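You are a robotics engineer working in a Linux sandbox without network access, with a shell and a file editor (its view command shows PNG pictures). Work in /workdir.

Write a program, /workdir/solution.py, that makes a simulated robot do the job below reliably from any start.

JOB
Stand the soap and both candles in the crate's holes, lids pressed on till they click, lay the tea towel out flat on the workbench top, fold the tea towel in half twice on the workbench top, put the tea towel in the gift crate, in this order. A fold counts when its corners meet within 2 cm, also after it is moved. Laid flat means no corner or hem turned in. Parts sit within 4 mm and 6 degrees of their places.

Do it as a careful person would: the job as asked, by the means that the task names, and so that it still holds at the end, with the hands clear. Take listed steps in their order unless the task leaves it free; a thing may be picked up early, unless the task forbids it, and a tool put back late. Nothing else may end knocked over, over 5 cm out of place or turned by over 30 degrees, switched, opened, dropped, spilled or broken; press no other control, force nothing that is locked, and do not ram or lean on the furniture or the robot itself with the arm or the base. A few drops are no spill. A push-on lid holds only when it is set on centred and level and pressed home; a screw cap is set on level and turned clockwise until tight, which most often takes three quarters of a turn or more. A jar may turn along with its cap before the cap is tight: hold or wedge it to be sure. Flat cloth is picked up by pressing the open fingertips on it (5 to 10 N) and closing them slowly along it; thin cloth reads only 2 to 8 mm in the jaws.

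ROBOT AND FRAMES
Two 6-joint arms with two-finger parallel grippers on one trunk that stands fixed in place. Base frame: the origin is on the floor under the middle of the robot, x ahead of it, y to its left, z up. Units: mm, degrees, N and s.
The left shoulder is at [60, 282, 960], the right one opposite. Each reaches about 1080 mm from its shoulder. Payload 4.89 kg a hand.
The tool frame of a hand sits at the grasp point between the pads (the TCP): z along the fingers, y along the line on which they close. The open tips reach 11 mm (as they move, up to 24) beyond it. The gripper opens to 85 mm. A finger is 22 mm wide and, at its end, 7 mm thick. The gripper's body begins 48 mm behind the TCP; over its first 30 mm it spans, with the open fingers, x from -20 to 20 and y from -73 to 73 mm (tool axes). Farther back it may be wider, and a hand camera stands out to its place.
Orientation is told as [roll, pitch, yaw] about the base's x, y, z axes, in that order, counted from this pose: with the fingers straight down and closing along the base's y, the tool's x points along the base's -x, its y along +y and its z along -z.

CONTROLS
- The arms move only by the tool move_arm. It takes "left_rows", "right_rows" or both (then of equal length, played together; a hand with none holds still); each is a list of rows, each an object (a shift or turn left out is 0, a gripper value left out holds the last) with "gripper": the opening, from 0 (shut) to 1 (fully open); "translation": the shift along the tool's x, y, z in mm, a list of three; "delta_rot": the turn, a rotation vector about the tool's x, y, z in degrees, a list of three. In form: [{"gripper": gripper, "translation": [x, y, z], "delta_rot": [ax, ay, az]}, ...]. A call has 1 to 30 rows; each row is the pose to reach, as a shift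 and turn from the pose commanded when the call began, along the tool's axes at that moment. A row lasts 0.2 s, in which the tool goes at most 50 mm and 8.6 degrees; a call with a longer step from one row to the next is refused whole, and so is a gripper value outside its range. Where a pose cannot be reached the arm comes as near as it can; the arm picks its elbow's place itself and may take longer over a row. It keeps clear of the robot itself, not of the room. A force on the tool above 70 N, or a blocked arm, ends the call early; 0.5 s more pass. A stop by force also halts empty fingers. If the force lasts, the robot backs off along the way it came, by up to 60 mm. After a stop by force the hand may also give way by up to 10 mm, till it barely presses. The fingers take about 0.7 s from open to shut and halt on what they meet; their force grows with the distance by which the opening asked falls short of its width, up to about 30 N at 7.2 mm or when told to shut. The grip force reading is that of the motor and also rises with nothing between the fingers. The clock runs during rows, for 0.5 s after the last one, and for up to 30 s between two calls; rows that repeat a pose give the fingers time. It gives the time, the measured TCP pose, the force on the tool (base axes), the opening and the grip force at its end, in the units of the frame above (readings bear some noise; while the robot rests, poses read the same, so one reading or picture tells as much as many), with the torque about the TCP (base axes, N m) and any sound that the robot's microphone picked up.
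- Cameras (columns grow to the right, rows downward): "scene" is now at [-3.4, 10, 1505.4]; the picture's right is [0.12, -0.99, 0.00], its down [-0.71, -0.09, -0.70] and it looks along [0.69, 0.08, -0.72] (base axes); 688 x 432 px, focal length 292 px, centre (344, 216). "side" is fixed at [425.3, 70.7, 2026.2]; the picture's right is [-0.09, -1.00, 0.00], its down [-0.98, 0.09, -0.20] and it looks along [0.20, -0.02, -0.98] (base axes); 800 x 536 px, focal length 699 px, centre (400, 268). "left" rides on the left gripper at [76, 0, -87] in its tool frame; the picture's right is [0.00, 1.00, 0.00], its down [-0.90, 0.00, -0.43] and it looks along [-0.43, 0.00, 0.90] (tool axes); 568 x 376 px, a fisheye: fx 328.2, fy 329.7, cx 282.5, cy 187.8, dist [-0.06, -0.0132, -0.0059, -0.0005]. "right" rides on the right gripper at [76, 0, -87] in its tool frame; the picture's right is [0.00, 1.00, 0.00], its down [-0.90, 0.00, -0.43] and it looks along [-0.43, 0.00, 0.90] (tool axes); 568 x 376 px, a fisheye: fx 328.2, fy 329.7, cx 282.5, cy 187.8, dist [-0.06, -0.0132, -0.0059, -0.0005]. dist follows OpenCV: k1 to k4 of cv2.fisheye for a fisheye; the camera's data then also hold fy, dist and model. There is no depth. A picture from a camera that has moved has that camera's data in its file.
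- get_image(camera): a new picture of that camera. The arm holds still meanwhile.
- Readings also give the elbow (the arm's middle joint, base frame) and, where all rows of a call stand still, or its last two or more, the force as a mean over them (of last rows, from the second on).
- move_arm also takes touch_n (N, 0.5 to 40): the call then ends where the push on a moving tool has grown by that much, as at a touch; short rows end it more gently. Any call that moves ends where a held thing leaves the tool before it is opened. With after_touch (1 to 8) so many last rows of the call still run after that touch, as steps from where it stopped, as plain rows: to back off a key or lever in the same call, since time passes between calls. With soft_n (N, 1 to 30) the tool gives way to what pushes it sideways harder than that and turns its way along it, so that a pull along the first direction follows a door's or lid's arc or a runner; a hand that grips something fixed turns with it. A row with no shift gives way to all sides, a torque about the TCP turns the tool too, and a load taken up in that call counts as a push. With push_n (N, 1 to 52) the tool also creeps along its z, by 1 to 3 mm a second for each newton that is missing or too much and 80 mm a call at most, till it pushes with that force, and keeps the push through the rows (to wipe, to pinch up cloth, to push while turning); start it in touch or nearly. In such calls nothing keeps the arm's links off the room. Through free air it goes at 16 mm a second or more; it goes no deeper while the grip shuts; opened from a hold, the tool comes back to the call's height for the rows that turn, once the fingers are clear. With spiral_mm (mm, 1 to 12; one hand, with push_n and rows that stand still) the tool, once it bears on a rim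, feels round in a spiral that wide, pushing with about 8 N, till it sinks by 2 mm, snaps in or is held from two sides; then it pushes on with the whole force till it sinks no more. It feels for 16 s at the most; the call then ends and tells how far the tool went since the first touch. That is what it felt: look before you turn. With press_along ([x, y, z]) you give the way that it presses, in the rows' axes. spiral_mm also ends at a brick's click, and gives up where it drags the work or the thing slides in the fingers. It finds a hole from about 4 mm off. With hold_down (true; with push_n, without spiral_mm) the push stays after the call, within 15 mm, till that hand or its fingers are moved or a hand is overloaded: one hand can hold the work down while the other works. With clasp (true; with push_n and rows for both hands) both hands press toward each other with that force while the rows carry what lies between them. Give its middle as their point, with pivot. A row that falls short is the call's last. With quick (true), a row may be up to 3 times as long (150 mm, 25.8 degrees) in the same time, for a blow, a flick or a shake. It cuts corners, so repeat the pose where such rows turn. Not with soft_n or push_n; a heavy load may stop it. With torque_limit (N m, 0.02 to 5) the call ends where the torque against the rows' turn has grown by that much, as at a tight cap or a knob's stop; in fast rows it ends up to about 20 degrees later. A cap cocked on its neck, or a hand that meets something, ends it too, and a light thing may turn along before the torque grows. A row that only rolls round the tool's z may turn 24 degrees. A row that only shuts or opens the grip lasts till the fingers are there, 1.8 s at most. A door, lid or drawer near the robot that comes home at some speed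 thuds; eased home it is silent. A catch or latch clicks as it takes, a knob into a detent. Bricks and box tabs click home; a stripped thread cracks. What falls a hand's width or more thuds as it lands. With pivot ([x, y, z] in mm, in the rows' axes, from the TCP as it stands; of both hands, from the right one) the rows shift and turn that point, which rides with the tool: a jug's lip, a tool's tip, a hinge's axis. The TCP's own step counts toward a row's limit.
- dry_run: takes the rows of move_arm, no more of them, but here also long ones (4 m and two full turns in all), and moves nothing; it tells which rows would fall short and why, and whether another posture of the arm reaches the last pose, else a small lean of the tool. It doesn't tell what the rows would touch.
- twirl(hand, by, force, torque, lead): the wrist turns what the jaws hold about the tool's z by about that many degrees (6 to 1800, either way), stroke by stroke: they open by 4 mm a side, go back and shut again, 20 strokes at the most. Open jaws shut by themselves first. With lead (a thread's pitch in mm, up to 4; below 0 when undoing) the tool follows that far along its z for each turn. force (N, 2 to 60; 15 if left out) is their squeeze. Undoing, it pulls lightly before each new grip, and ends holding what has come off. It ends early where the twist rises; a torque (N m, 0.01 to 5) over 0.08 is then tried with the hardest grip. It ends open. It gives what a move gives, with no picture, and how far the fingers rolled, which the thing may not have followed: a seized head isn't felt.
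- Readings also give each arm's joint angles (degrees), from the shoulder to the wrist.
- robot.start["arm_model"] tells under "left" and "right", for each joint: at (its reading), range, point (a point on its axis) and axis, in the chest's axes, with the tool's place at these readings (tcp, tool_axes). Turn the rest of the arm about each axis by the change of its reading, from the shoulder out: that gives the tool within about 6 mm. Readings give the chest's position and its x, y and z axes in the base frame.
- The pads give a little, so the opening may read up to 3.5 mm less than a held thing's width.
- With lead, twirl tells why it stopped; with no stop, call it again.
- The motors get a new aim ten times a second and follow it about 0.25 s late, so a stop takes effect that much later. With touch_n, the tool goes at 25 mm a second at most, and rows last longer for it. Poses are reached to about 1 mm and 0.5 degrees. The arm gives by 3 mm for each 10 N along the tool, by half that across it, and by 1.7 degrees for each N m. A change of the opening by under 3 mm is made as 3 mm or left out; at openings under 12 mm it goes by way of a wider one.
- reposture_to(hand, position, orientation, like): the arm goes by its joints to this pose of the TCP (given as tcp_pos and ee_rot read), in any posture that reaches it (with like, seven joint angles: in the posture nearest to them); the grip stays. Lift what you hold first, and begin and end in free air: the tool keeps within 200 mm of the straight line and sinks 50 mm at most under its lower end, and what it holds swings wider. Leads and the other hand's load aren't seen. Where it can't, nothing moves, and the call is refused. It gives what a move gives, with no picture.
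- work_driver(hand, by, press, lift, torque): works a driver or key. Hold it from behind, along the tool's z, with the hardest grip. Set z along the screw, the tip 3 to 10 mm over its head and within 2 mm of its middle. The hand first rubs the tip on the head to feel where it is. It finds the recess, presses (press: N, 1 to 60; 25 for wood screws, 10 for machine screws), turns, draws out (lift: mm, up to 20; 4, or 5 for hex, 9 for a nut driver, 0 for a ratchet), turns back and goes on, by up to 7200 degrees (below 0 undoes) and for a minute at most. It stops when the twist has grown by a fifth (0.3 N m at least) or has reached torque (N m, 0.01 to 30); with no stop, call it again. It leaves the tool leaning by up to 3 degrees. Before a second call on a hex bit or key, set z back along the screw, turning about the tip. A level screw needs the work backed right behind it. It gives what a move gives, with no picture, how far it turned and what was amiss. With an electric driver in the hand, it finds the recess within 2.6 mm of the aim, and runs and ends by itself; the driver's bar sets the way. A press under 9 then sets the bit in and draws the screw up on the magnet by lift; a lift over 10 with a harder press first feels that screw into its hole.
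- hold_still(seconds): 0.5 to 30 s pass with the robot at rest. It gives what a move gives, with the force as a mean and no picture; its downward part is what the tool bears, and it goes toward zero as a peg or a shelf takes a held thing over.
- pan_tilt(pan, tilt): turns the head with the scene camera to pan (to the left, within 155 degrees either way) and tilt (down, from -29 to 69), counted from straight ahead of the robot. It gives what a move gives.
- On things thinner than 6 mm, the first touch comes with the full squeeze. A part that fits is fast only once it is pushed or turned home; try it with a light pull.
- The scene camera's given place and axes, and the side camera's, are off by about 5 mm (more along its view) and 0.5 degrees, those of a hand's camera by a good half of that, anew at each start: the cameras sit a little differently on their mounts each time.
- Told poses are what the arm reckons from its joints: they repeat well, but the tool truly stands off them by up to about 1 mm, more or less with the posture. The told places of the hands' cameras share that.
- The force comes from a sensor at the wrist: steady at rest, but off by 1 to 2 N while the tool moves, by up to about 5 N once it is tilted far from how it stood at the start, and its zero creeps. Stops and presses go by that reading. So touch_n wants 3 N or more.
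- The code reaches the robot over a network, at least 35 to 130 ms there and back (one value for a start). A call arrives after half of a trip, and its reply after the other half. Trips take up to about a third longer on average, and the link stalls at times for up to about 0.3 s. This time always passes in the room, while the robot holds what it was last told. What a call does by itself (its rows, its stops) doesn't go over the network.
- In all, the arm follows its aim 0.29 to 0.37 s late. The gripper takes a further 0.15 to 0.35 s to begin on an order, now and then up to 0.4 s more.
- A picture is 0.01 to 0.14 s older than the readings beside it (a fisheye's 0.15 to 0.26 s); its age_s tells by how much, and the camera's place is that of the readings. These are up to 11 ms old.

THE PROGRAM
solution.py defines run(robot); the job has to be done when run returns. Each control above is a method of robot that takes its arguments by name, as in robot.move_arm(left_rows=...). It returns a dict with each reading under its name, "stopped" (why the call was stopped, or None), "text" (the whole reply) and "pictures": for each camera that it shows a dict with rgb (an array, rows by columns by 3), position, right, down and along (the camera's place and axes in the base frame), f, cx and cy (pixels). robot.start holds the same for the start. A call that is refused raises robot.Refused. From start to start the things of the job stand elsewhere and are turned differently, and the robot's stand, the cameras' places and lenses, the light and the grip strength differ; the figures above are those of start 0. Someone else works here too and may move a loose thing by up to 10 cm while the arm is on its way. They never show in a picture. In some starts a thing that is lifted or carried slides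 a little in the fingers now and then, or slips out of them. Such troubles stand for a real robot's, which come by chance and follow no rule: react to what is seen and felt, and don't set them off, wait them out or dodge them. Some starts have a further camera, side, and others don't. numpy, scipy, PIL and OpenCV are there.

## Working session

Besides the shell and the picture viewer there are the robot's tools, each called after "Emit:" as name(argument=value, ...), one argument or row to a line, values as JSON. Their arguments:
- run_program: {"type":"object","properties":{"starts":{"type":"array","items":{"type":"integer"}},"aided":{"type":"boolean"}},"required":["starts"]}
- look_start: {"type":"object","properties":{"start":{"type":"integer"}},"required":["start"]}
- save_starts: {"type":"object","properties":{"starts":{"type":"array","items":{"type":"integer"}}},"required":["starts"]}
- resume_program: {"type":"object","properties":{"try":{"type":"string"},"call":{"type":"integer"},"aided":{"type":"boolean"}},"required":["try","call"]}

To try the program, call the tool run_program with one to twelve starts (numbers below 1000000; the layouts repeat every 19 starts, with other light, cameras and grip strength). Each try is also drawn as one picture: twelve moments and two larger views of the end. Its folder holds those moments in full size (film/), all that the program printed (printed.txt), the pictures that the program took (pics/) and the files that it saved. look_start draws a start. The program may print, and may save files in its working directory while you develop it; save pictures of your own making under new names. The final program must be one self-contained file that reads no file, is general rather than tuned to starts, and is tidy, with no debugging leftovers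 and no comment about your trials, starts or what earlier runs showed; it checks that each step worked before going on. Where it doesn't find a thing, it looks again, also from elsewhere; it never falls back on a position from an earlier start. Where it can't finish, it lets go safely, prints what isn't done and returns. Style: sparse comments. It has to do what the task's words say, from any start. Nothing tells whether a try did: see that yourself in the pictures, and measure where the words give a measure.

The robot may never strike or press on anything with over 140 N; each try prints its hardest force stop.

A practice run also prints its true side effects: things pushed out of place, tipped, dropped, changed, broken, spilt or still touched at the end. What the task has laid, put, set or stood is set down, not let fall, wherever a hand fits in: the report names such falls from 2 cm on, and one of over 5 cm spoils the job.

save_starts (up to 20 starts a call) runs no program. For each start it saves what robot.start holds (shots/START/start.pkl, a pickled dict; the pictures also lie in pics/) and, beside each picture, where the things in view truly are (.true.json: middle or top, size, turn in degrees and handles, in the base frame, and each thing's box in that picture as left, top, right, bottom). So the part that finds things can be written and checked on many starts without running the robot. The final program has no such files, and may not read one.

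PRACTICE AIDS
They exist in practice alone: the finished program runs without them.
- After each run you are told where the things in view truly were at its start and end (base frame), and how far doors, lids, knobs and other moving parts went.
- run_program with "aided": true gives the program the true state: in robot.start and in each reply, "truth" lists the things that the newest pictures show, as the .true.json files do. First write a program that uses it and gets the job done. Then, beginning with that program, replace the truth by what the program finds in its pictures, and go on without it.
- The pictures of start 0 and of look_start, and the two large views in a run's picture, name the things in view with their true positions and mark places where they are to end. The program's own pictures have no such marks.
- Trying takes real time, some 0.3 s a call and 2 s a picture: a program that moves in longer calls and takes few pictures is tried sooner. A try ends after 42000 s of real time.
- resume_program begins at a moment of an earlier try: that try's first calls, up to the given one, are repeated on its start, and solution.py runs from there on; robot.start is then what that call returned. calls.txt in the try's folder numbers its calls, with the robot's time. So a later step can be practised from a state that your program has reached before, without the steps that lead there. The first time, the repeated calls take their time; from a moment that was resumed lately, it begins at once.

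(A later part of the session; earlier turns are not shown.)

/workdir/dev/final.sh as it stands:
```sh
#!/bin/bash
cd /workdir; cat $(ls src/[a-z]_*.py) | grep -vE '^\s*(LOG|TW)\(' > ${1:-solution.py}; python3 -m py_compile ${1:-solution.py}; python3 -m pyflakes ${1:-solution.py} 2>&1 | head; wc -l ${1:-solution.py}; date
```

```bash
cd /workdir; bash dev/final.sh; python3 dev/f1tab.py 71; python3 dev/story.py 071
```

```text
python3.13: No module named pyflakes
2471 solution.py
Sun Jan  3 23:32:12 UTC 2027
071:114 c372 567,-530 179(0,180)(0,0)(24,35,[-10,20]) sl 4.6 | in F 16 20 B 20 21 | L-R F( -6, -2) B( -4,  0) x0 14
071:120 c209 418,-428 0(180,0)(10,0)(28,35,[20,-10]) sl 4.4 | in F 18 19 B 19 22 | L-R F( -2, -3) B( -4,  0) x0 14
071:122 c289 518,-478 180(0,180)(0,0)(24,35,[-10,20]) sl 3.3 | in F 16 20 B 20 20 | L-R F( -8,  4) B( -6, -4) x0 14
071:124 c184 418,-480 0(180,0)(10,0)(36,35,[20,0]) sl 6.9 | in F 18 18 B 18 22 | L-R F(  0,  2) B(  4,  0) x0 14
071:125 c260 468,-378 0(180,0)(10,0)(28,35,[20,-10]) sl 6.8 | in F 20 20 B 18 22 | L-R F(  4,  4) B(  1,  4) x0 15
071:126 c254 417,-478 1(180,0)(10,0)(28,35,[20,-10]) sl 4.8 | in F 18 22 B 18 22 | L-R F(  4,  2) B(  3,  4) x0 11
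071:126 c452 417,-478 1(180,0)(10,0)(28,35,[20,-10]) sl 11.2 | in F 16 16 B 18 20 | L-R F(  0,  6) B(  4,  0) x0 15
071:127 c262 418,-378 0(180,0)(10,0)(28,35,[20,-10]) sl 6.4 | in F 20 20 B 18 22 | L-R F( -2,  4) B( -2,  0) x0 10
071:128 c322 416,-431 -1(180,0)(10,0)(36,35,[20,0]) sl 7.6 | in F 19 21 B 19 22 | L-R F( -4,  4) B( -4,  2) x0 14
071:130 c302 567,-479 -179(0,180)(0,10)(28,25,[-10,20]) sl 7.5 | in F 16 21 B 18 22 | L-R F(  1,  5) B(  0,  3) x0 14
071:131 c332 470,-530 179(0,180)(0,10)(28,35,[-10,20]) sl 8.2 | in F 17 20 B 18 20 | L-R F( -6, -2) B( -2,  3) x0 14
071:135 c229 418,-580 -180(0,180)(0,10)(36,35,[-10,20]) sl 5.1 | in F 18 22 B 18 24 | L-R F( -8,  4) B(-14, -6) x0 14
14 
    222 c115 H31 n36 t94 S461 S461 X S435 S435 Lc167(24,146,246,279) o271[-37.6,20] 
    418 c190 H35 n39 t1 S534 X S469 S470 Lc241(35,173,251,279) o317[-38,3.5] 
    645 c278 H25 t1 S541 X S438 S438 Lc319(22,36,277,283) o272[-2,27] S459 S460 Lc353(16,16,287,291) o301[7,15] Fc372:326/474,3,5 FOLD FOLD FOLD
20 
    256 c132 H27 n7 t4 S559 X S436 S436 Lc181(14,27,285,287) o322[13,26] Fc209:325/470,4,4 FOLD FOLD FOLD
22 
    256 c132 H34 n56 n56 n68 S464 S470 X S428 S428 Lc189(21,24,277,292) o290[44,50] Fc217:330/477,3,4 FOLD !towel_slipped_out Fc234:326/439,4,5 !towel_does_not_lie_as_it Fc247:326/439,4,5 S459 S458 Lc270(11,20,270,277) o324[44,51] Fc289:328/475,3,4 FOLD FOLD FOLD
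23 
    260 c125 H34 n17 t2 
    351 c155 H19 n34 t45 S521 X S449 S449 Lc203(18,34,277,287) o306[24,34] Fc241:328/478,8,12 S458 S458 Fc281:278/478,19,28 
    692 c295 H12 t2 S546 X S435 S435 Lc336(19,74,274,285) o297[-1,28] S465 S466 Lc370(22,42,288,290) o330[-5,18] S471 S471 Lc404(12,19,272,283) o322[-10.7,37] 
    1030 c431 H63 t67 S441 S442 X S484 S483 Lc474(113,192,215,242) o355[-38,-38] 
    1202 c498 H30 n191 n177 n192 S521 X S388 S388 Lc553(15,52,294,295) !towel_could_not_be_laid_
24 
    203 c105 H18 t3 S546 X S447 S447 Lc146(17,20,274,281) o312[38,42] Fc184:330/477,4,6 FOLD FOLD FOLD
25 
    263 c133 H118 t1 
    335 c159 H28 t47 S532 X S451 S451 Lc200(32,68,288,290) o246[-20.6,8] S473 S474 Lc232(11,15,281,286) o350[8,16] Fc260:328/477,3,5 FOLD FOLD !towel_does_not_lie_as_it !towel_does_not_lie_as_it 
    769 c346 H116 n187 
    842 c369 H199 t69 
    916 c396 H86 t0 S480 S481 X S461 S462 Lc441(47,211,216,275) o270[-38,0] 
    1086 c463 H111 n30 n65 t32 S519 S520 X S384 !towel_slipped_out !towel_could_not_be_laid_
26 
    254 c118 H66 n19 n18 n20 
    371 c154 H29 t35 S483 S488 X S484 S484 Lc197(36,119,193,284) o364[-38,17] S462 S462 Lc235(13,17,282,286) o330[28,35.1] Fc254:327/475,2,3 FOLD FOLD !towel_does_not_lie_as_it !towel_does_not_lie_as_it 
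    805 c336 H115 n212 
    878 c359 H202 n26 
    945 c382 H19 t2 S561 X S420 S420 Lc424(4,23,276,286) o276[51,51] Fc452:325/471,3,3 FOLD FOLD FOLD
27 
    221 c113 H33 n45 n46 n48 S490 S497 X S416 S416 Lc170(97,111,283,288) o197[-38,-38] 
    439 c192 H24 t0 S574 X S461 S462 Lc234(14,17,274,275) o268[51,51] Fc262:328/478,3,4 FOLD FOLD FOLD
28 
    219 c116 H49 n63 t1 
    312 c152 H21 t4 S558 X S442 S444 Lc194(23,103,284,286) o325[-38,26] S468 S468 Lc228(8,13,287,292) o362[-21.4,10] S466 S465 Lc262(1,15,280,287) o358[-38,29] S466 S466 Lc294(10,13,284,290) o359[6,23] Fc322:329/480,2,4 FOLD FOLD FOLD
30 
    211 c105 H50 t3 
    281 c130 H28 t51 S530 X S435 S437 Lc171(18,26,278,278) o305[47,51] Fc209:328/475,12,16 S461 S462 Fc247:293/478,6,9 S468 S469 Lc274(12,22,278,279) o346[51,51] Fc302:327/477,3,5 FOLD FOLD FOLD
31 
    249 c115 H38 t2 
    315 c140 H26 t3 S547 X S452 S456 Lc181(36,131,196,278) o295[-38,-19.8] Fc201:250/522,96,131 
    517 c213 H24 n52 n50 n26 S490 S490 X S418 S418 Lc270(35,140,279,280) o241[-38,20] S445 S445 Lc304(22,26,290,297) o273[2,10] Fc332:328/477,4,6 FOLD FOLD FOLD
35 !towel_slipped_out 
    286 c151 H26 n72 t41 S485 S490 X S444 S443 Lc201(17,20,276,291) o240[28,33] Fc229:329/478,3,5 FOLD FOLD FOLD
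```

```bash
cd /workdir; ls; ls src dev; wc -l solution.py src/*; grep -n "TIME_LIMIT" solution.py
```

```text
__pycache__
dev
pics
runs
shots
solution.py
src
src_064
src_before_final_fixes
start0
viz
dev:
after.py
base0.py
cam.py
cl.py
cr1.py
cr2.py
crop.py
crops.py
curl.py
curl2.py
cv.py
dry.py
ears.py
ed.py
ends.py
exp_common.py
f0.py
f1.py
f1c.py
f1tab.py
f2.py
f3.py
fake.py
final.sh
fl.py
flap.py
folds.py
full.sh
g2.py
gaps.py
gaptab.py
h_fold_048.py
h_fold_049.py
halves.py
hangs.py
hangstat.py
hangtab.py
hearts.py
hem.py
hid.py
hpics.py
k1.py
kin.py
laid.py
lays.py
le.py
lg.sh
lib.py
mk.sh
mont.py
par.sh
pm.py
pv.py
pv2.py
qv.py
raw.py
replay.py
room.py
sc.py
sc2.py
sc3.py
sc4.py
sc5.py
seg.py
segcmp.py
show.py
slid.py
st72.py
stg.py
story.py
strip.py
sub.py
t1.py
t2.py
t3.py
t4.py
t5.py
truth.py
tv.py
tv2.py
vs.sh
w1.py
zoom.py

src:
a_geom.py
b_motion.py
c_camera.py
d_sight.py
e_parts.py
f_cloth.py
g_towel.py
h_fold.py
z_main.py
  2471 solution.py
    86 src/a_geom.py
   313 src/b_motion.py
   165 src/c_camera.py
   318 src/d_sight.py
   477 src/e_parts.py
   315 src/f_cloth.py
   432 src/g_towel.py
   339 src/h_fold.py
    76 src/z_main.py
  4992 total
20:TIME_LIMIT = 5400.0
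179:        return self.state["t"] < TIME_LIMIT
```

```bash
cd /workdir; ls runs | tail -15; cp solution.py /tmp/solution_clean.py; printf 'def run(robot):\n    print(robot.start["t"])\n' > solution.py; cat dev/final.sh; cat dev/cv.py
```

```text
070_start97
070_start98
070_start99
071_start114
071_start120
071_start122
071_start123
071_start124
071_start125
071_start126
071_start127
071_start128
071_start130
071_start131
071_start135
#!/bin/bash
cd /workdir; cat $(ls src/[a-z]_*.py) | grep -vE '^\s*(LOG|TW)\(' > ${1:-solution.py}; python3 -m py_compile ${1:-solution.py}; python3 -m pyflakes ${1:-solution.py} 2>&1 | head; wc -l ${1:-solution.py}; date
from lib import *
ims=[];lab=[]
for a in sys.argv[1:]:
    r,s,c=a.split(':'); sh,B=saved('%s_start%s'%(r,s),int(c))
    cl=Cloth(sh,B); ims.append(draw_cloth(cl,ymax=520)[40:440]); lab.append(a)
sheet(ims,3,labels=lab)
```

```bash
cd /workdir; cat src/h_fold.py src/z_main.py
```

```text
# ---------------------------------------------------------------- folding the towel

class Line:
    """A line across the cloth, its ends named by the hands that take them; the cloth trails toward body."""

    def __init__(self, right, left, side=1):
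        self.ends = {"right": np.asarray(right, float), "left": np.asarray(left, float)}
        self.middle, self.length = (self.ends["right"] + self.ends["left"]) / 2, dist(right, left)
        self.way, self.side = unit(self.ends["left"] - self.ends["right"]), side
        self.body, self.yaw = -side * normal(self.way), bearing(self.way)

    def moved(self, middle, yaw):
        half = self.length / 2 * heading(yaw)
        return Line(np.asarray(middle) - half, np.asarray(middle) + half, self.side)


@dataclasses.dataclass
class Drape:
    """How the cloth is taken at a line, and how it hangs and is laid down."""
    width: float
    depth: float
    aside: float
    stored: float
    tilts: tuple
    sweep: tuple
    free: float = 0.0
    floor: float = 0.0
    drag: float = 0.0
    skim: float = 0.0
    clear: float = 25.0
    least_dip: float = -30.0
    bend: float = 10.0


DIPS = sorted(itertools.product(range(-30, 31, 10), repeat=2), key=lambda dips: math.hypot(*dips))
FIRST_FOLD = Drape(48, depth=3, aside=20, stored=24, tilts=(35, 25, 15, 0), sweep=((30, 16), (40, 70)),
                   free=TOWEL_LONG / 2 - 24, drag=120, skim=140, least_dip=0, bend=37)
SECOND_FOLD = Drape(FULL_GAP, depth=28, aside=26, stored=29, tilts=(0, -10, -20), sweep=((6, 8), (42, 14), (48, 70)))
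INTO_CRATE = Drape(FULL_GAP, depth=34, aside=26, stored=35, tilts=(24, 12, 0), sweep=((26, 8), (30, 70)),
                   free=116, floor=6, drag=28, skim=14, clear=89)


class Move:
    """Both hands on the ends of a line, each pinch closing across it, from there to a goal."""

    def __init__(self, drape, line, goal, dips, turns):
        self.drape, self.line, self.goal, self.dips, self.turns = drape, line, goal, dips, turns
        self.tilting, self.slack = None, 0.0

    def poses(self, line, depth, z, tilt=0.0, gap=0.0, dips=None):
        """The poses with the fingertips that far toward the cloth's side, and tilted to point at it."""
        poses = {}
        for hand, first_dip, dip, turn in zip(HANDS, self.dips, dips or self.dips, self.turns):
            inward = -SIDE[hand] * line.way
            r = (turned(at(normal(line.body), 0), -tilt) @ turned(at(normal(inward), 0), dip)
                 @ tool(bearing(inward) + turn))
            aside = self.drape.aside + 11 * (np.sign(dip) - np.sign(first_dip)) - self.slack * (hand == "right")
            xy = line.ends[hand] + aside * inward + depth * line.body
            poses[hand] = tips_on(at(xy, BENCH_TOP + z), r, gap), r, gap
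        return poses

    def taking(self):
        """From above the line down to the pinch."""
        return [self.poses(self.line, self.drape.depth, z, 0.0, self.drape.width) for z in (60, 16, -2)]

    def lifting(self):
        return [self.poses(self.line, self.drape.depth, z) for z in (30, self.drape.free + self.drape.clear)]

    def trailing(self, first_tilt, last_tilt, dips):
        """From hanging free, by a flat glide that sweeps the hems back, down to the crease on the goal."""
        d = self.drape
        run, low = d.free + d.drag, d.free + 8 - 0.28 * d.skim
        rest = run - d.skim
        return [self.poses(self.goal, d.stored + ahead, d.floor + z, first_tilt + k * (last_tilt - first_tilt), 0.0, dips)
                for ahead, z, k in ((run, d.free + d.clear - d.floor, 0), (run, d.free + 8, 0), (rest, low, 0.3),
                                    (0.44 * rest, 0.52 * low, 0.7), (0.11 * rest, 0.16 * low + 8, 1), (0, 10, 1))]

    def plan(self, arms, budget):
        """Finds a descent with much tilt at its end and little bend of the line; gives its cost, if under the budget."""
        def fit(steps):
            return all(arms.clearance(step) > 10 for step in steps)

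        d, taking, end = self.drape, self.taking(), self.poses(self.goal, 0, 0)
        if not fit(taking) or any(abs(arms.swing_and_spin(hand, *taking[-1][hand][:2], *end[hand][:2])[1]) > 150
                                  for hand in HANDS):
            return None
        options = sorted((1.2 * (d.tilts[0] - last) + 1.5 * max(math.hypot(*bend) - 10, 0), k, last)
                         for last in d.tilts for k, bend in enumerate(DIPS) if math.hypot(*bend) <= d.bend)
        for cost, k, last in options:
            dips = np.add(self.dips, DIPS[k]).tolist()
            ends = (self.poses(self.goal, d.stored - out, d.floor + z, last, 0.0, dips) for out, z in ((0, 8), (26, 40)))
            if cost < budget and fit(ends):
                for first in (0, 12, 24, 28, 36):
                    self.tilting = first, last, dips
                    if fit(self.trailing(*self.tilting)):
                        return cost
        return None


class EdgeMove(Move):
    """The same for an edge that stands out over the bench's front, taken with one finger under all its layers."""

    UPRIGHT = -20

    def under(self, depth, z, slant, gap=FULL_GAP):
        """The poses with the lower fingertips that far in from the edge."""
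        run, rise = gap / 2 * heading(slant)
        return self.poses(self.line, depth + run, z + rise, slant, gap)

    def taking(self):
        """Round the edge and up under it; then the fingers near each other and stand it up."""
        depth = self.drape.depth
        return ([self.under(*step) for step in ((-14, 40, 33), (-14, -31, 33), (depth, -43, 44), (depth, -20, 44))]
                + [self.under(depth, 3, 35, gap) for gap in np.linspace(FULL_GAP, 20, 10)]
                + [self.poses(self.line, depth + 10, 14, self.UPRIGHT, 20.0)])

    def shutting(self):
        """The outer fingers close on the inner ones, which would else drag the cloth along."""
        return [self.poses(self.line, self.drape.depth + 20 - gap / 2, 14, self.UPRIGHT, gap) for gap in (14.0, 8.0, 0.0, 0.0, 0.0)]

    def lifting(self):
        return [self.poses(self.line, depth, z) for depth, z in ((57, 32), (115, 165), (135, 210))]


class OverMove(EdgeMove):
    """Takes that edge over to the opposite one, on a path that leaves the lower half where it lies."""

    def lifting(self):
        return [self.poses(self.line, 55, 28)]

    def trailing(self, first_tilt, last_tilt, dips):
        stored, middle = self.drape.stored, dist(self.line.middle, self.goal.middle) / 2
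        return [self.poses(self.goal, depth, z, last_tilt - k * first_tilt, 0.0, dips) for depth, z, k in (
            (middle, middle - 45, 1), (stored + 70, 75, 0.6), (stored + 20, 30, 0), (stored, 10, 0))]


class Folder(ClothHands):
    """Folds the flat towel twice, and lays it in the crate."""

    slack = 0.0

    def choose(self, drape, ways, kind=Move):
        """Of several lines with their goals, the move with the hands most nearly upright: its cost, and the move."""
        best = (np.inf, None)
        for dips, (k, (line, goal)) in itertools.product(DIPS, enumerate(ways)):
            for turns in itertools.product((0, 180), repeat=2):
                cost, move = 2 * k + math.hypot(*dips), kind(drape, line, goal, dips, turns)
                extra = move.plan(self.arms, best[0] - cost) if cost < best[0] and min(dips) >= drape.least_dip else None
                if extra is not None:
                    best = cost + extra, move
        return best

    def check_place(self, cloth, hands=HANDS):
        """Makes sure by the hands' cameras that the towel still lies where it was seen."""
        edges = np.concatenate([cloth.edges_in(self.arms.shot(hand)) for hand in hands])
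        LOG("edges", len(edges), round(float(edges.mean()), 2))
        if edges.sum() < 0.7 * len(edges):
            raise Trouble("the towel is not where it was")

    def approach(self, move, cloth):
        """Brings the hands over the line; gives the steps from there to the pinch."""
        if move is None:
            raise Trouble("there is no room to move the towel")
        LOG("line", round(move.line.yaw), move.turns, move.dips, move.tilting)
        for hand in HANDS:
            self.packer.park(hand)
        first, *rest = move.taking()
        self.arms.travel(first, settle=3)
        self.check_place(cloth)
        return rest

    def check_layers(self, length):
        """Makes sure that no layer has dropped from the hands and hangs down farther than that."""
        self.arms.call("hold_still", seconds=1.5)
        shot = self.arms.shot("scene")
        limit = shot.on_level(shot.pixels(self.grip("right") - length * UP), self.bench.top)[0]
        cloth = self.cloth_in(shot)
        LOG("layers", cloth and cloth.points[:, 0].min() - limit)
        if cloth and (cloth.points[:, 0] < limit).sum() > 20:
            raise Trouble("a layer of the towel hangs loose")

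    def hang_up(self, move):
        """Lifts the pinched line, and takes up the slack between the hands."""
        arms, self.held = self.arms, dict.fromkeys(HANDS, 0)
        TW(arms, "pinch", "right")
        self.check_holds()
        self.carry(move.lifting(), 18)
        if move.drape is INTO_CRATE:
            self.check_layers(move.drape.free + 47)
        self.carry(move.trailing(*move.tilting)[:1], 18, settle=4)
        p, r = arms.pose("right")
        arms.play(arms.plan([{"right": (p - at(20 * move.goal.way, 0), r)}], 1.5), touch_n=3)
        move.slack = max((p - arms.pos("right"))[:2] @ move.goal.way - 4, 0.0)
        LOG("slack", (p - arms.pos("right"))[:2] @ move.goal.way, [arms.force(hand).round(1).tolist() for hand in HANDS], [arms.gap(hand) for hand in HANDS])
        TW(arms, "hung", "right")

    def lay_down(self, move):
        """Brings the held line down on its goal, and sweeps the fingers off it."""
        arms = self.arms
        self.carry(move.trailing(*move.tilting), 14, free_end=False, settle=2)
        TW(arms, "down", "right")
        arms.fingers({hand: [14.0, 26.0, 26.0] for hand in HANDS})
        self.held.clear()
        self.carry([{hand: (arms.pos(hand) + at(-out * move.goal.body, up), arms.rot(hand)) for hand in HANDS}
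                    for out, up in move.drape.sweep], 8)

    def move_edge(self, move, cloth):
        """Takes the edge, a little farther out if a finger catches under the bench top, and lays it on its goal."""
        arms = self.arms
        arms.move(*self.approach(move, cloth)[:2], step=5, settle=1, touch_n=8)
        for _ in range(3):
            if not arms.move(move.taking()[3], step=3, touch_n=6):
                break
            LOG("hooked", [arms.force(hand).round().tolist() for hand in HANDS])
            move.line = move.line.moved(move.line.middle - [3, 0], move.line.yaw)
            arms.move(move.taking()[2], step=3, settle=1)
        arms.move(*move.taking()[3:], step=5, swing=5, settle=2)
        TW(self.arms, "stood", "right")
        arms.play(move.shutting())
        self.hang_up(move)
        self.lay_down(move)

    def handy_y(self):
        """Where along the bench both hands get at the folded towel best."""
        return max(self.bench.right + 330, min(self.left_end() - 190, -110))

    def draw_to_edge(self, frame, drape):
        """Slides the towel till its front edge stands out over the bench's; gives that edge, the back one and the towel."""
        line, deep = Line(frame.corners[0], frame.corners[3]), frame.sides[[0, 2]].mean()
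        edge = line.moved([self.bench.front - drape.depth - 7, max(line.middle[1], self.handy_y())], 90)
        for _ in range(3):
            inside = max(58, self.bench.front + 22 - line.middle[0])
            self.wipe({hand: [each.ends[hand] - 25 * SIDE[hand] * each.way + inside * each.body for each in (line, edge)]
                       for hand in HANDS})
            frame = Frame(self.survey(("right", 0.55 * deep, edge.middle[1] - self.bench.right, 280 + 0.6 * deep)))
            back = Line(frame.corners[1], frame.corners[2])
            line = line.moved(back.middle - deep * back.body, line.yaw + wrap(frame.yaw() - line.yaw))
            LOG("edge", line.middle - edge.middle, line.yaw, back.length - edge.length)
            if abs(back.length - edge.length) > 14 or dist(line.middle, edge.middle) > 110:
                break
            if abs(line.middle[0] - edge.middle[0]) < 6 and abs(line.yaw - 90) < 3:
                return edge.moved([edge.middle[0], line.middle[1]], 90), edge.moved(back.middle, back.yaw), frame.cloth
        raise Trouble("the towel did not slide to the edge")

    def fold_once(self, frame):
        """Pinches both ends of the middle line at once, and trails the hanging halves down."""
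        lines = {0: Line(frame.middle(3), frame.middle(1)), 180: Line(frame.middle(1), frame.middle(3), -1)}
        move = self.choose(FIRST_FOLD, [(line, line.moved([self.bench.front + 181, self.bench.right + y], yaw))
                                        for y in (500, 460, 420) for yaw, line in lines.items()])[1]
        self.arms.move(self.approach(move, frame.cloth)[0], step=15)
        self.gather(HANDS, 10)
        self.hang_up(move)
        self.lay_down(move)
        return self.checked(HALVED)

    def fold_again(self, frame):
        """Takes both layers by the front edge, and lays that on the back edge."""
        edge, back, cloth = self.draw_to_edge(frame, SECOND_FOLD)
        self.move_edge(self.choose(SECOND_FOLD, [(edge, Line(*back.ends.values(), -1))], OverMove)[1], cloth)
        return self.checked(QUARTERED)

    def checked(self, stage, leeway=0.0):
        """The towel's frame, if it is seen to lie at that stage with its corners in their places."""
        views, slack = [("right", 170, 370, 420)] * (stage == QUARTERED), max(self.slack, leeway)
        frame = Frame(self.draw_back(self.survey(*views), (345, 350, 220)[stage], *views))
        if (not frame.shows(stage, slack) or stage == HALVED and self.overhangs(frame.cloth)
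                or stage == QUARTERED and frame.cloth.creased(slack)):
            raise Trouble("the towel does not lie as it should")
        return frame

    def turn_round(self, frame):
        """Spins the folded towel by half a turn under the open fingertips."""
        arms, bench, yaw = self.arms, self.bench, frame.yaw() - 90
        shares = (0, *np.linspace(0, 1, 5), 1)
        spots = [frame.corners.mean(0), *[(bench.front + 165, self.handy_y())] * 5, (bench.front + 125, self.handy_y())]
        for start, way in itertools.product((0, 180, 90, -90), (1, -1)):
            path = [{"right": (tips_on(at(xy, bench.top + 8), r, FULL_GAP), r)} for xy, share in zip(spots, shares)
                    for r in [tool(yaw + start + share * (180 * way - yaw))]]
            spins = [arm_posture("right", *step["right"])[2] for step in path]
            if min(map(arms.clearance, path)) > 10 and abs(np.diff(spins)).max() < 90:
                break
        else:
            raise Trouble("there is no room to turn the towel")
        p, r = path[0]["right"]
        arms.travel({"right": (p + 70 * UP, r, FULL_GAP)}, settle=3)
        self.check_place(frame.cloth, ["right"])
        arms.move(path[0], step=15)
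        arms.press("right", 8, 5)
        rows = arms.plan([{"right": (at(step["right"][0], arms.pos("right")[2]), step["right"][1])} for step in path[1:]], 6, 4)
        arms.play(rows + rows[-1:] * 2, push_n=8)
        arms.rise("right", 45, 15)

    def way_into(self, line, crate):
        """The towel's line with its goal in a crate, which is taken to stand there from now on."""
        self.packer.crate, room = crate, crate.compartment()
        self.bench.loose = crate.walls() + self.packer.packed()
        yaw = line.yaw + wrap(room.yaw - line.yaw, 180)
        return [(line, line.moved(room.xy + 78 * heading(yaw + 90), yaw))]

    def put_in_crate(self, frame):
        """Takes the folded towel by its open edge, with the four corners in one hand, and lays it in the compartment."""
        packer = self.packer
        if frame.cloth.hems_on_right():
            self.turn_round(frame)
            frame = self.checked(QUARTERED, 1.6)
        crate, (edge, _, cloth) = packer.crate, self.draw_to_edge(frame, INTO_CRATE)
        spare = crate.rim()[0][:, 1].min() - edge.ends["left"][1] - 50
        spots = (Crate(crate.xy - [0, by], crate.yaw) for by in (0, 50, 100, 150) if by < spare)
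        spot = next((spot for spot in spots if self.choose(INTO_CRATE, self.way_into(edge, spot), EdgeMove)[0] < 32), crate)
        LOG("bring", spot.xy - crate.xy)
        packer.crate = crate
        packer.park("right")
        packer.slide_crate(spot, 20)
        self.move_edge(self.choose(INTO_CRATE, self.way_into(edge, packer.crate), EdgeMove)[1], cloth)

    def seen_in_crate(self):
        """The towel, if it is seen in or about the compartment."""
        packer = self.packer
        packer.park("right")
        packer.look_at_crate()
        room = packer.crate.compartment()
        shot = self.arms.look("left", at(room.xy, Crate.FLOOR), 360, gap=0.0)
        TW(self.arms, "packed", "left")
        cloth = shot and Cloth(packer.without_packed(shot, *packer.filled), Bench(self.bench.front, room.xy[1] - 200, Crate.FLOOR + 6))
        return cloth if cloth and cloth.found and (room.beside(cloth.points) < 0).mean() > 0.2 else None

    def is_packed(self, cloth):
        return Frame(cloth).shows(PACKED, self.slack) and self.packer.crate.compartment().beside(cloth.outline).max() < 8

    def take_out(self, cloth):
        """Lifts the towel out of the crate and puts it on the bench."""
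        arms, bench, room = self.arms, self.bench, self.packer.crate.compartment()
        spot = min(cloth.points[ndimage.binary_erosion(cloth.mask, iterations=12)[cloth.mask][::7]], key=lambda xy: dist(xy, room.xy))
        if not self.take("left", Corner(spot - [0, 38], heading(90)), 90):
            raise Trouble("there is no room to take the towel out of the crate")
        self.carry([{"left": self.holding("left", at(xy, bench.top + z), 90, 0)} for xy, z in (
            ([bench.front + 170, spot[1]], 200), ([bench.front + 170, spot[1]], 470), ([bench.front + 170, bench.right + 400], 470))])
        self.put_down("left")

# ---------------------------------------------------------------- the job

class Job:
    STEPS = ["lay the towel out flat", "fold the towel once", "fold the towel again", "put the towel in the crate"]

    def __init__(self, arms):
        self.arms, self.packer = arms, Packer(arms)
        self.spreader = self.folder = self.home = None
        self.done = 0

    def put_down(self):
        for hands in filter(None, (self.spreader, self.folder)):
            hands.put_down(*hands.held)

    def fold_towel(self):
        """Takes the steps in turn, each from a look that shows the last one done."""
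        folder, folded, self.done = self.folder, self.done > 0, 0
        self.packer.park("right")
        self.packer.look_at_crate()
        self.packer.make_room(640)
        LOG("STATE", keep(self.arms, self.packer, home=[*self.home.xy.round(1).tolist(), round(float(self.home.yaw), 1)]))
        frame = self.spreader.spread(folded)
        for stage, step in enumerate((folder.fold_once, folder.fold_again, folder.put_in_crate)):
            self.done = stage + 1
            for last in (False, False, True):
                try:
                    frame = step(frame)
                    break
                except Trouble:
                    if last:
                        raise
                    self.put_down()
                    frame = folder.checked(stage)

    def check_crate(self):
        """Notes a towel that lies in the crate as it should, and takes out one that does not."""
        folder = self.folder
        cloth = folder.seen_in_crate()
        if cloth and self.done == 3 and folder.is_packed(cloth):
            self.done = 4
        elif cloth and self.arms.has_time():
            folder.take_out(cloth)

    def do(self):
        packer = self.packer
        packer.find_room()
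        packer.pack()
        packer.look_at_crate()
        self.home = packer.crate
        self.spreader, self.folder = Spreader(self.arms, packer), Folder(self.arms, packer)
        missed = 0
        while self.done < len(self.STEPS) and missed < 5 and self.arms.has_time():
            for step in (self.fold_towel, self.put_down, self.check_crate, self.put_down):
                with contextlib.suppress(Trouble):
                    step()
            self.folder.slack = min(self.folder.slack + 0.4, 2.4)
            missed = 0 if self.done else missed + 1

    def tidy_up(self):
        self.put_down()
        if self.home:
            self.packer.park("right")
            self.packer.slide_crate(self.home, 10)
        if self.arms.bench:
            self.packer.park("left")


def run(robot):
    job = Job(Arms(robot))
    for step in (job.do, job.tidy_up):
        try:
            step()
        except Trouble as trouble:
            print("Stopped:", trouble)
    for item in job.packer.undone() + job.STEPS[job.done:]:
        print("Not done:", item)
```

Emit:
resume_program(
  try="071_start114",
  call=1,
  aided=true,
)

```text
start 114: the program ran to its end; ended at 0 s after 0 calls; force stops 0; side effects: none; picture: runs/072_start114/film.png
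truly, at the start (base frame, mm): green potted candle middle [751.0, 101.0, 770.0], turned 78.0 degrees; green potted candle middle [788.0, 281.0, 770.0], turned 78.0 degrees; purple soap bar middle [796.0, 186.0, 770.0], turned 86.0 degrees; wooden candle lid middle [850.0, 103.0, 756.0], turned 78.0 degrees; wooden candle lid middle [879.0, 240.0, 756.0], turned 78.0 degrees; tea towel middle [767.0, -413.0, 762.0], its own corners [[737.0, -435.0, 741.0], [875.0, -393.0, 741.0], [761.0, -353.0, 772.0], [607.0, -426.0, 741.0]], 18% lying open; workbench top top [798.0, 60.0, 740.0], turned -90.0 degrees; gift crate top [815.0, 182.0, 746.0], turned 78.0 degrees; gift crate middle [781.0, 189.0, 756.0], turned 78.0 degrees
truly, at the end (base frame, mm): green potted candle middle [751.0, 101.0, 770.0], turned 78.0 degrees; green potted candle middle [788.0, 281.0, 770.0], turned 78.0 degrees; purple soap bar middle [796.0, 186.0, 770.0], turned 86.0 degrees; wooden candle lid middle [850.0, 103.0, 756.0], turned 78.0 degrees; wooden candle lid middle [879.0, 240.0, 756.0], turned 78.0 degrees; tea towel middle [767.0, -413.0, 762.0], its own corners [[737.0, -435.0, 741.0], [875.0, -393.0, 741.0], [761.0, -353.0, 772.0], [607.0, -426.0, 741.0]], 18% lying open; workbench top top [798.0, 60.0, 740.0], turned -90.0 degrees; gift crate top [815.0, 182.0, 746.0], turned 78.0 degrees; gift crate middle [781.0, 189.0, 756.0], turned 78.0 degrees
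0.1
```

```bash
cd /workdir; cat src/f_cloth.py; ls runs/071_start125 | head -50
```

```text
# ---------------------------------------------------------------- seeing the towel

TOWEL_LONG, TOWEL_SHORT = 478.0, 326.0
STRIPES = (17.5, 31.5)
HEART = np.array([49.0, 64.0])
FLAT, HALVED, QUARTERED, PACKED = range(4)


class Corner:
    """A point of the outline. At a true corner, hem and edge lead along the short and the long side, straight for a run."""

    def __init__(self, tip, inward, hem=None, edge=None, run=0.0):
        self.tip, self.inward, self.hem, self.edge = tip, inward, hem, edge
        self.true, self.run = hem is not None, run

    def pinches(self, top_layer):
        """The ways to pinch it, the better one first: the spot, where the cloth leads from it, and the opening."""
        along, deep, width = (33, 45, 42.0) if top_layer else (18, 38, 55.0)
        across = [(self.tip + deep * self.inward, self.inward, width)]
        return [(self.tip + along * self.edge + 31 * self.hem, self.edge, 42.0)] + across if self.true else across


class Cloth:
    """The towel as one picture shows it on the bench."""

    def __init__(self, shot, bench):
        self.extent = (bench.front - 30, bench.right - 20), (bench.back, bench.left - 180), bench.top + 1
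        view = self.view = TopView(shot, *self.extent)
        lean = (shot.origin[0] - view.x) / (shot.origin[2] - view.z)
        past_ledge = view.x + np.maximum(85 * lean, 115 * lean)
        self.seen = (view.seen & (view.x > bench.front + 5) & (view.y > bench.right + 4)
                     & (past_ledge < bench.ledge - 3) & (view.x < bench.back - 35))
        logs = view.logs(0.9)
        r, g, b = np.moveaxis(logs, -1, 0)
        self.light = logs.mean(2)
        self.mask = self.segment(g - b, r - g)
        self.found = self.mask is not None
        self.outline, self.corners = np.zeros((0, 2)), []
        if not self.found:
            return
        self.red = (r - g) - np.median((r - g)[self.mask])
        self.area = float((self.mask & self.seen).sum())
        self.points = view.place(np.argwhere(self.mask)[::7])
        self.middle = self.points.mean(0)
        contour = max(cv2.findContours(self.mask.astype(np.uint8), cv2.RETR_EXTERNAL, cv2.CHAIN_APPROX_NONE)[0],
                      key=len)[:, 0, ::-1]
        self.trace(view.place(contour))
        self.corners = self.find_corners()

    def segment(self, yellow, red):
        """The towel is less yellow than the wood, and is known by its red print or, without that, as the palest patch."""
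        if self.seen.sum() < 3000:
            return None
        lit = opened(self.seen & (self.light > np.median(self.light[self.seen]) - 0.9), 1)
        smooth = cv2.medianBlur(yellow, 5)
        ink = cv2.morphologyEx(np.where(lit, red - yellow, np.float32(9)), cv2.MORPH_TOPHAT, disc(12))
        printed = opened(~grown(~lit, 2) & (ink > 0.2), 1)
        if self.view.shot.hand is None:
            printed |= opened(lit & (smooth < np.percentile(smooth[lit], 8)), 4)
        elif printed.sum() < 600:
            patches = cv2.dilate(np.where(lit, smooth, np.float32(9)), disc(10))
            if patches.min() < np.percentile(smooth[lit], 75) - 0.2:
                printed = grown(patches < patches.min() + 0.04, 6)
        if printed.sum() < 100:
            return None
        beside = lit & grown(printed, 4)
        tan = smooth - local_mean(smooth, beside, 40)
        pale = opened(lit & (tan < 0.025), 2)
        seeds = 1 * ndimage.binary_propagation(pale & beside, mask=pale) + 2 * opened(lit & (tan > 0.17), 1)
        relief = np.where(lit, 60 + 400 * tan.clip(-0.1, 0.4), 255).astype(np.uint8)
        mask = lit & (cv2.watershed(np.dstack([relief] * 3), np.where(lit, seeds, 3).astype(np.int32)) == 1)
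        for _ in range(2):
            core, wood = opened(mask, 3), lit & ~grown(opened(mask, 2), 4)
            if not core.any() or not wood.any():
                return None
            mask = lit & (yellow < 0.5 * (local_mean(yellow, core, 20) + local_mean(yellow, wood, 14)))
        mask = opened(closed(mask | printed, 2), 1)
        labels, _ = ndimage.label(mask | closed(opened(mask, 3), 24) & ~self.seen)
        mask = ndimage.binary_fill_holes(labels == np.argmax(np.bincount(labels[printed])))
        return mask if 1500 < mask.sum() < 1.25 * TOWEL_LONG * TOWEL_SHORT else None

    def trace(self, contour):
        """Keeps the outline with a point every millimetre, and which of it is really seen."""
        smooth = ndimage.gaussian_filter1d(contour, 1.0, axis=0, mode="wrap")
        loop = np.vstack([smooth, smooth[:1]])
        run = np.concatenate([[0], np.cumsum(np.linalg.norm(np.diff(loop, axis=0), axis=1))])
        self.outline = np.column_stack([np.interp(np.arange(0, run[-1], 1.0), run, loop[:, k]) for k in (0, 1)])
        self.real = self.view.sample(grown(~self.seen, 2), self.outline) < 0.5

    def hems_on_right(self):
        """Whether the print, which runs along the hems, lies mostly in its right half."""
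        ink = self.mask & (self.red > 0.5 * self.red[self.mask].max())
        return self.view.place(np.argwhere(ink).mean(0))[1] < self.middle[1]

    def covers(self, xy):
        return self.view.sample(self.mask, xy) > 0.5

    def along(self, i, first, last):
        return (i + np.arange(first, last, 1 if last > first else -1)) % len(self.outline)

    def straight_run(self, i, way):
        """How far the outline goes on from its point i without a kink or bend."""
        path = self.outline[self.along(i, way * 6, way * min(640, len(self.outline) // 2))]
        if len(path) < 40:
            return 0.0
        steps = path[24:] - path[:-24]
        course = np.unwrap(np.arctan2(steps[:, 1], steps[:, 0]))
        kink = np.concatenate([np.zeros(min(16, len(course))), abs(course[16:] - course[:-16])])
        bad = (abs(course - np.median(course[:40])) > 0.5) | (kink > 0.33)
        return dist(self.outline[i], path[(np.argmax(bad) if bad.any() else len(course) - 1) + 16])

    def stripe_score(self, tip, hem, edge):
        across = normal(hem) * np.sign(normal(hem) @ edge)
        offsets = np.arange(0, 46.0)
        skew = edge / max(edge @ across, 0.5)
        grid = tip + offsets[:, None, None] * skew + np.arange(5, 26.0, 2)[None, :, None] * hem
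        profile = self.view.sample(np.where(self.mask, self.red, 0), grid).mean(1)
        best = 0.0
        for shift in np.arange(-4, 4.1, 1.0):
            for scale in (0.85, 1.0, 1.12):
                first, second, between, rim = np.interp(
                    shift + scale * np.array([*STRIPES, np.mean(STRIPES), 8.0]), offsets, profile)
                best = max(best, min(first, second) - max(between, rim))
        return best

    def find_corners(self):
        p = self.outline
        if len(p) < 150:
            return []
        a, b = np.roll(p, 20, 0) - p, np.roll(p, -20, 0) - p
        angle = np.degrees(abs(np.arctan2(a[:, 0] * b[:, 1] - a[:, 1] * b[:, 0], (a * b).sum(1))))
        angle[~self.covers(p + 0.3 * (a + b))] = 180
        corners = []
        for i in np.flatnonzero((angle < 125) & (angle == ndimage.minimum_filter1d(angle, 41, mode="wrap"))):
            if not self.real[self.along(i, -26, 26)].all():
                continue
            sides = []
            for way in (1, -1):
                run = self.straight_run(i, way)
                middle, d = fit_line(p[self.along(i, way * 6, way * int(np.clip(run - 15, 28, 60)))])
                sides.append((middle, d * np.sign(d @ (middle - p[i])), run))
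            (m1, d1, run1), (m2, d2, run2) = sides
            corner = Corner(p[i], unit(d1 + d2))
            if abs(d1 @ d2) < 0.45 and dist(crossing(m1, d1, m2, d2), p[i]) < 8:
                tip = crossing(m1, d1, m2, d2)
                one, two = self.stripe_score(tip, d1, d2), self.stripe_score(tip, d2, d1)
                if max(one, two) > 0.08:
                    corner = Corner(tip, unit(d1 + d2), *((d1, d2) if one > two else (d2, d1)), min(run1, run2, 120))
            corners.append(corner)
        return corners

    def end_toward(self, way, within=15):
        """The corner, or else the point of the outline, that lies farthest in a direction."""
        tip = self.outline[np.argmax(np.where(self.real, self.outline @ way, -1e9))]
        return self.corner_near(tip, within)

    def corner_near(self, xy, within):
        """The nearest true corner, or else the nearest point of the outline."""
        near = [c for c in self.corners if c.true and dist(c.tip, xy) < within]
        tip = self.outline[np.argmin(np.linalg.norm(self.outline - xy, axis=1))]
        return min(near, key=lambda c: dist(c.tip, xy), default=self.rim_at(tip))

    def rim_at(self, tip):
        return Corner(tip, unit((self.points[np.linalg.norm(self.points - tip, axis=1) < 55] - tip).sum(0)))

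    def edges_in(self, shot):
        """For the points of the outline that a later picture shows, whether there is still an edge, low or high."""
        out = normal((np.roll(self.outline, 5, 0) - np.roll(self.outline, -5, 0)).T).T
        out *= 1 if self.covers(self.outline - out).mean() > 0.5 else -1
        pairs = np.array([self.outline - out, self.outline + out])
        edge, shown = False, self.real & (pairs[1, :, 0] > self.view.low[0] + 33)
        for height in (0, 14):
            view = TopView(shot, *self.extent[:2], self.view.z + height)
            logs = view.logs(1.5)
            lit = view.seen & (logs[..., 1] > np.median(logs[..., 1][view.seen]) - 0.9)
            inside, outside = view.sample(logs[..., 1] - logs[..., 2], pairs)
            edge, shown = edge | (outside > inside + 0.07), shown & (view.sample(lit, pairs) > 0.99).all(0)
        return edge[shown]

    def creased(self, slack):
        """Whether a dark line runs across it, as along a flap that has fallen back."""
        light = ndimage.gaussian_filter1d(self.view.logs(1.0)[..., 0], 2.5, axis=1)
        dark = cv2.morphologyEx(light, cv2.MORPH_BLACKHAT, np.ones((11, 1), np.uint8))
        plain = ~(grown(self.red > 0.1, 7) | grown(~(self.mask & self.seen), 14))
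        lines = (dark * plain).max(0)[plain.sum(0) > 60]
        LOG("creased", 1000 * np.percentile(lines, 60) if len(lines) else None)
        return len(lines) > 0 and np.percentile(lines, 60) > 0.02 + 0.01 * slack

    def reaches_back(self, x, y, width):
        """Whether its back edge runs level and beyond x, wherever it is seen over that width about y."""
        rows = abs(self.view.x[:, 0] - x - 7) < 45
        clear = self.seen & (self.light > np.median(self.light[self.mask]) - 1.0)
        beyond = self.mask[rows][:, clear[rows].all(0) & (abs(self.view.y[0] - y) < width / 2)].sum(0) - 38
        LOG("open", len(beyond), np.percentile(beyond, [3, 97]) if len(beyond) else 0)
        return len(beyond) > 150 and max(0, np.percentile(beyond, 97) - 35) <= np.percentile(beyond, 3)

    def tips(self, y):
        """Where it reaches farthest to the front, on either side of y."""
        rim = self.outline[self.real]
        return {hand: rim[np.argmin(rim[:, 0] + 1000 * (SIDE[hand] * (rim[:, 1] - y) < 50))] for hand in HANDS}

    def upper_tip(self, tips):
        """Of two overlapping halves, the upper one's edge runs on past their notch as a faint dark line."""
        right, left = tips["right"], tips["left"]
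        rim = self.outline[(self.outline[:, 1] >= right[1]) & (self.outline[:, 1] <= left[1])
                           & (self.outline[:, 0] < max(right[0], left[0]) + 120)]
        notch = max(rim, key=lambda p: (p - right) @ normal(right - left), default=right)
        dark = cv2.morphologyEx(self.view.logs(1.0)[..., 0], cv2.MORPH_BLACKHAT, disc(5)).clip(0, 0.06)
        dark[grown(self.red > 0.1, 2) | grown(~(self.mask & self.seen), 4)] = 0

        def score(tip):
            ways = [heading(bearing(notch - tip) + turn) for turn in range(-14, 15, 2)]
            lines = [notch + off * normal(way) + np.arange(10, 150, 2)[:, None] * way for way in ways for off in range(-8, 9, 2)]
            return self.view.sample(dark, lines).mean(1).max() - 1e-4 * tip[0]

        return max(HANDS, key=lambda hand: score(tips[hand]))


class Frame:
    """The four straight sides that fit a cloth's outline; corners run front right, back right, back left, front left."""

    # Limits for each stage, with the hems on the right.
    SIZES = (((317, 339), (469, 491)) * 2, ((324, 338), (235, 248)) * 2, ((157, 179), (230, 251)) * 2,
             ((157, 179), (230, 251), (148, 179), (230, 251)))
    BLUNT = (7.5, (9, 9, 15, 15), (9, 9, 13, 13), (9, 9, 13, 13))
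    HEART_OFF = {HALVED: 12.5, QUARTERED: 13, PACKED: 17.5}

    def __init__(self, cloth):
        self.cloth = cloth
        seen = cloth.outline[cloth.real if cloth.real.sum() > 100 else slice(None)]
        corners = cv2.boxPoints(cv2.minAreaRect(cloth.outline.astype(np.float32))).astype(float)
        corners = np.array(sorted(corners, key=lambda c: bearing(c - corners.mean(0))))
        for reach in (22, 9, 4):
            lines = []
            for a, b in zip(corners, np.roll(corners, -1, 0)):
                way = unit(b - a)
                near = seen[(abs((seen - a) @ normal(way)) < reach) & (abs((seen - (a + b) / 2) @ way) < dist(a, b) / 2 - 12)]
                lines.append(fit_line(near) if len(near) > 0.3 * dist(a, b) + 2 else (a, way))
            corners = np.array([crossing(*lines[k - 1], *lines[k]) for k in range(4)])
        self.corners = corners
        self.sides = np.linalg.norm(np.roll(corners, -1, 0) - corners, axis=1)
        self.skew = abs(dist(corners[0], corners[2]) - dist(corners[1], corners[3]))
        polygon = corners.astype(np.float32)
        self.stray = max(abs(cv2.pointPolygonTest(polygon, (float(x), float(y)), True)) for x, y in seen[::2])
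        self.blunt = np.array([np.linalg.norm(seen - corner, axis=1).min() for corner in corners])

    def middle(self, side):
        """The middle of the right, back, left or front side."""
        return (self.corners[side] + self.corners[(side + 1) % 4]) / 2

    def yaw(self):
        """Which way it runs from right to left, going by its sides."""
        return bearing(self.middle(1) - self.middle(3)) + 90

    def fits(self, stage, slack, turn=0):
        least, most = np.roll(self.SIZES[stage], turn, 0).T
        return (least - slack < self.sides).all() and (self.sides < most + slack).all()

    def chamfer(self, k):
        """How far a corner falls short of the point that the outline runs toward on either side of it."""
        cloth = self.cloth
        i = np.argmin(np.linalg.norm(cloth.outline - self.corners[k], axis=1))
        before, after = (fit_line(cloth.outline[cloth.along(i, 14 * way, 50 * way)]) for way in (1, -1))
        return np.linalg.norm(cloth.outline - crossing(*before, *after), axis=1).min()

    def ears(self, strict=True):
        """Which corners are turned in, if it is otherwise about flat; strict with the one that the folds will hide."""
        if not self.fits(FLAT, 70) or self.blunt.max() > 60:
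            return set()
        return {k for k, (blunt, chamfer) in enumerate(zip(self.blunt, map(self.chamfer, range(4))))
                if blunt > self.BLUNT[FLAT] or chamfer > 6.4 or strict and k == 2 and blunt + chamfer > 9.5}

    def hearts(self):
        """For each corner, how far the heart that is printed by it lies from its place."""
        cloth = self.cloth
        ink = cv2.GaussianBlur(cloth.red * cloth.mask, (0, 0), 7)
        shifts = np.mgrid[-24:25, -15:16].reshape(2, -1).T
        offsets = []
        for k, corner in enumerate(self.corners):
            axes = np.array([unit(self.corners[other] - corner) for other in (k ^ 1, 3 - k)])
            strength = cloth.view.sample(ink, corner + (HEART + shifts) @ axes)
            offsets.append(np.linalg.norm(shifts[strength.argmax()]) if strength.max() > 0.4 * ink.max() else np.inf)
        return np.sort(offsets)

    def shows(self, stage, slack=0.0):
        """Whether this is the towel at that stage, with no hem or corner turned in or standing out."""
        LOG("frame", self.corners[0] - [self.cloth.view.low[0] + 30, self.cloth.view.low[1] + 20], self.sides, "skew", self.skew, "stray", self.stray, "blunt", self.blunt, "hearts", self.hearts())
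        turn = 0 if self.cloth.hems_on_right() else 2
        neat = (self.stray < 7.5 and not self.ears(strict=False) if stage == FLAT
                else self.stray < 11 + slack and self.hearts()[1] < self.HEART_OFF[stage] + slack)
        return (neat and self.fits(stage, slack, turn) and self.skew < 19 + 2.5 * slack
                and (np.roll(self.blunt, turn) - slack < self.BLUNT[stage]).all())


def hanging_end(shot, bench, grip):
    """The lowest point of the towel that hangs from a grip, seen against the wardrobe and the bench."""
    x, z = np.meshgrid(grip[0] + np.arange(-140, 140, 2.0), np.arange(bench.top + 6, grip[2] - 150, 2.0))
    points = np.dstack([x, np.full_like(x, grip[1]), z])
    uv = shot.pixels(points).astype(np.float32)
    ray = points - shot.origin
    reach = np.minimum((bench.right - 25 - grip[1]) / ray[..., 1], (bench.top - z) / np.minimum(ray[..., 2], -1e-6))
    behind = x + reach * ray[..., 0]
    seen = ((cv2.remap(shot.clear().astype(np.uint8), uv, None, cv2.INTER_NEAREST) > 0)
            & (behind > bench.front) & (behind < bench.ledge))
    _, g, b = np.moveaxis(np.log(cv2.blur(cv2.remap(shot.rgb, uv, None, cv2.INTER_LINEAR), (3, 3)) + 6.0), -1, 0)
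    if seen.sum() < 3000:
        return None
    white, wood = np.percentile((g - b)[seen], [1.5, 70])
    labels, count = ndimage.label(opened(seen & (g - b < white + 0.45 * (wood - white)), 1))
    if not count or wood - white < 0.12:
        return None
    towel = points[labels == 1 + np.argmax(np.bincount(labels.ravel())[1:])]
    return towel[np.argmin(towel[:, 2])]


calls.txt
film
film.png
log.txt
pics
printed.txt
shot001.pkl
shot004.pkl
shot007.pkl
shot009.pkl
shot011.pkl
shot013.pkl
shot016.pkl
shot018.pkl
shot022.pkl
shot027.pkl
shot029.pkl
shot033.pkl
shot040.pkl
shot042.pkl
shot046.pkl
shot053.pkl
shot055.pkl
shot059.pkl
shot068.pkl
shot070.pkl
shot074.pkl
shot083.pkl
shot085.pkl
shot088.pkl
shot090.pkl
shot092.pkl
shot100.pkl
shot103.pkl
shot109.pkl
shot118.pkl
shot121.pkl
shot123.pkl
shot132.pkl
shot139.pkl
shot147.pkl
shot149.pkl
shot158.pkl
shot165.pkl
shot167.pkl
shot178.pkl
shot185.pkl
shot187.pkl
shot203.pkl
shot210.pkl
```

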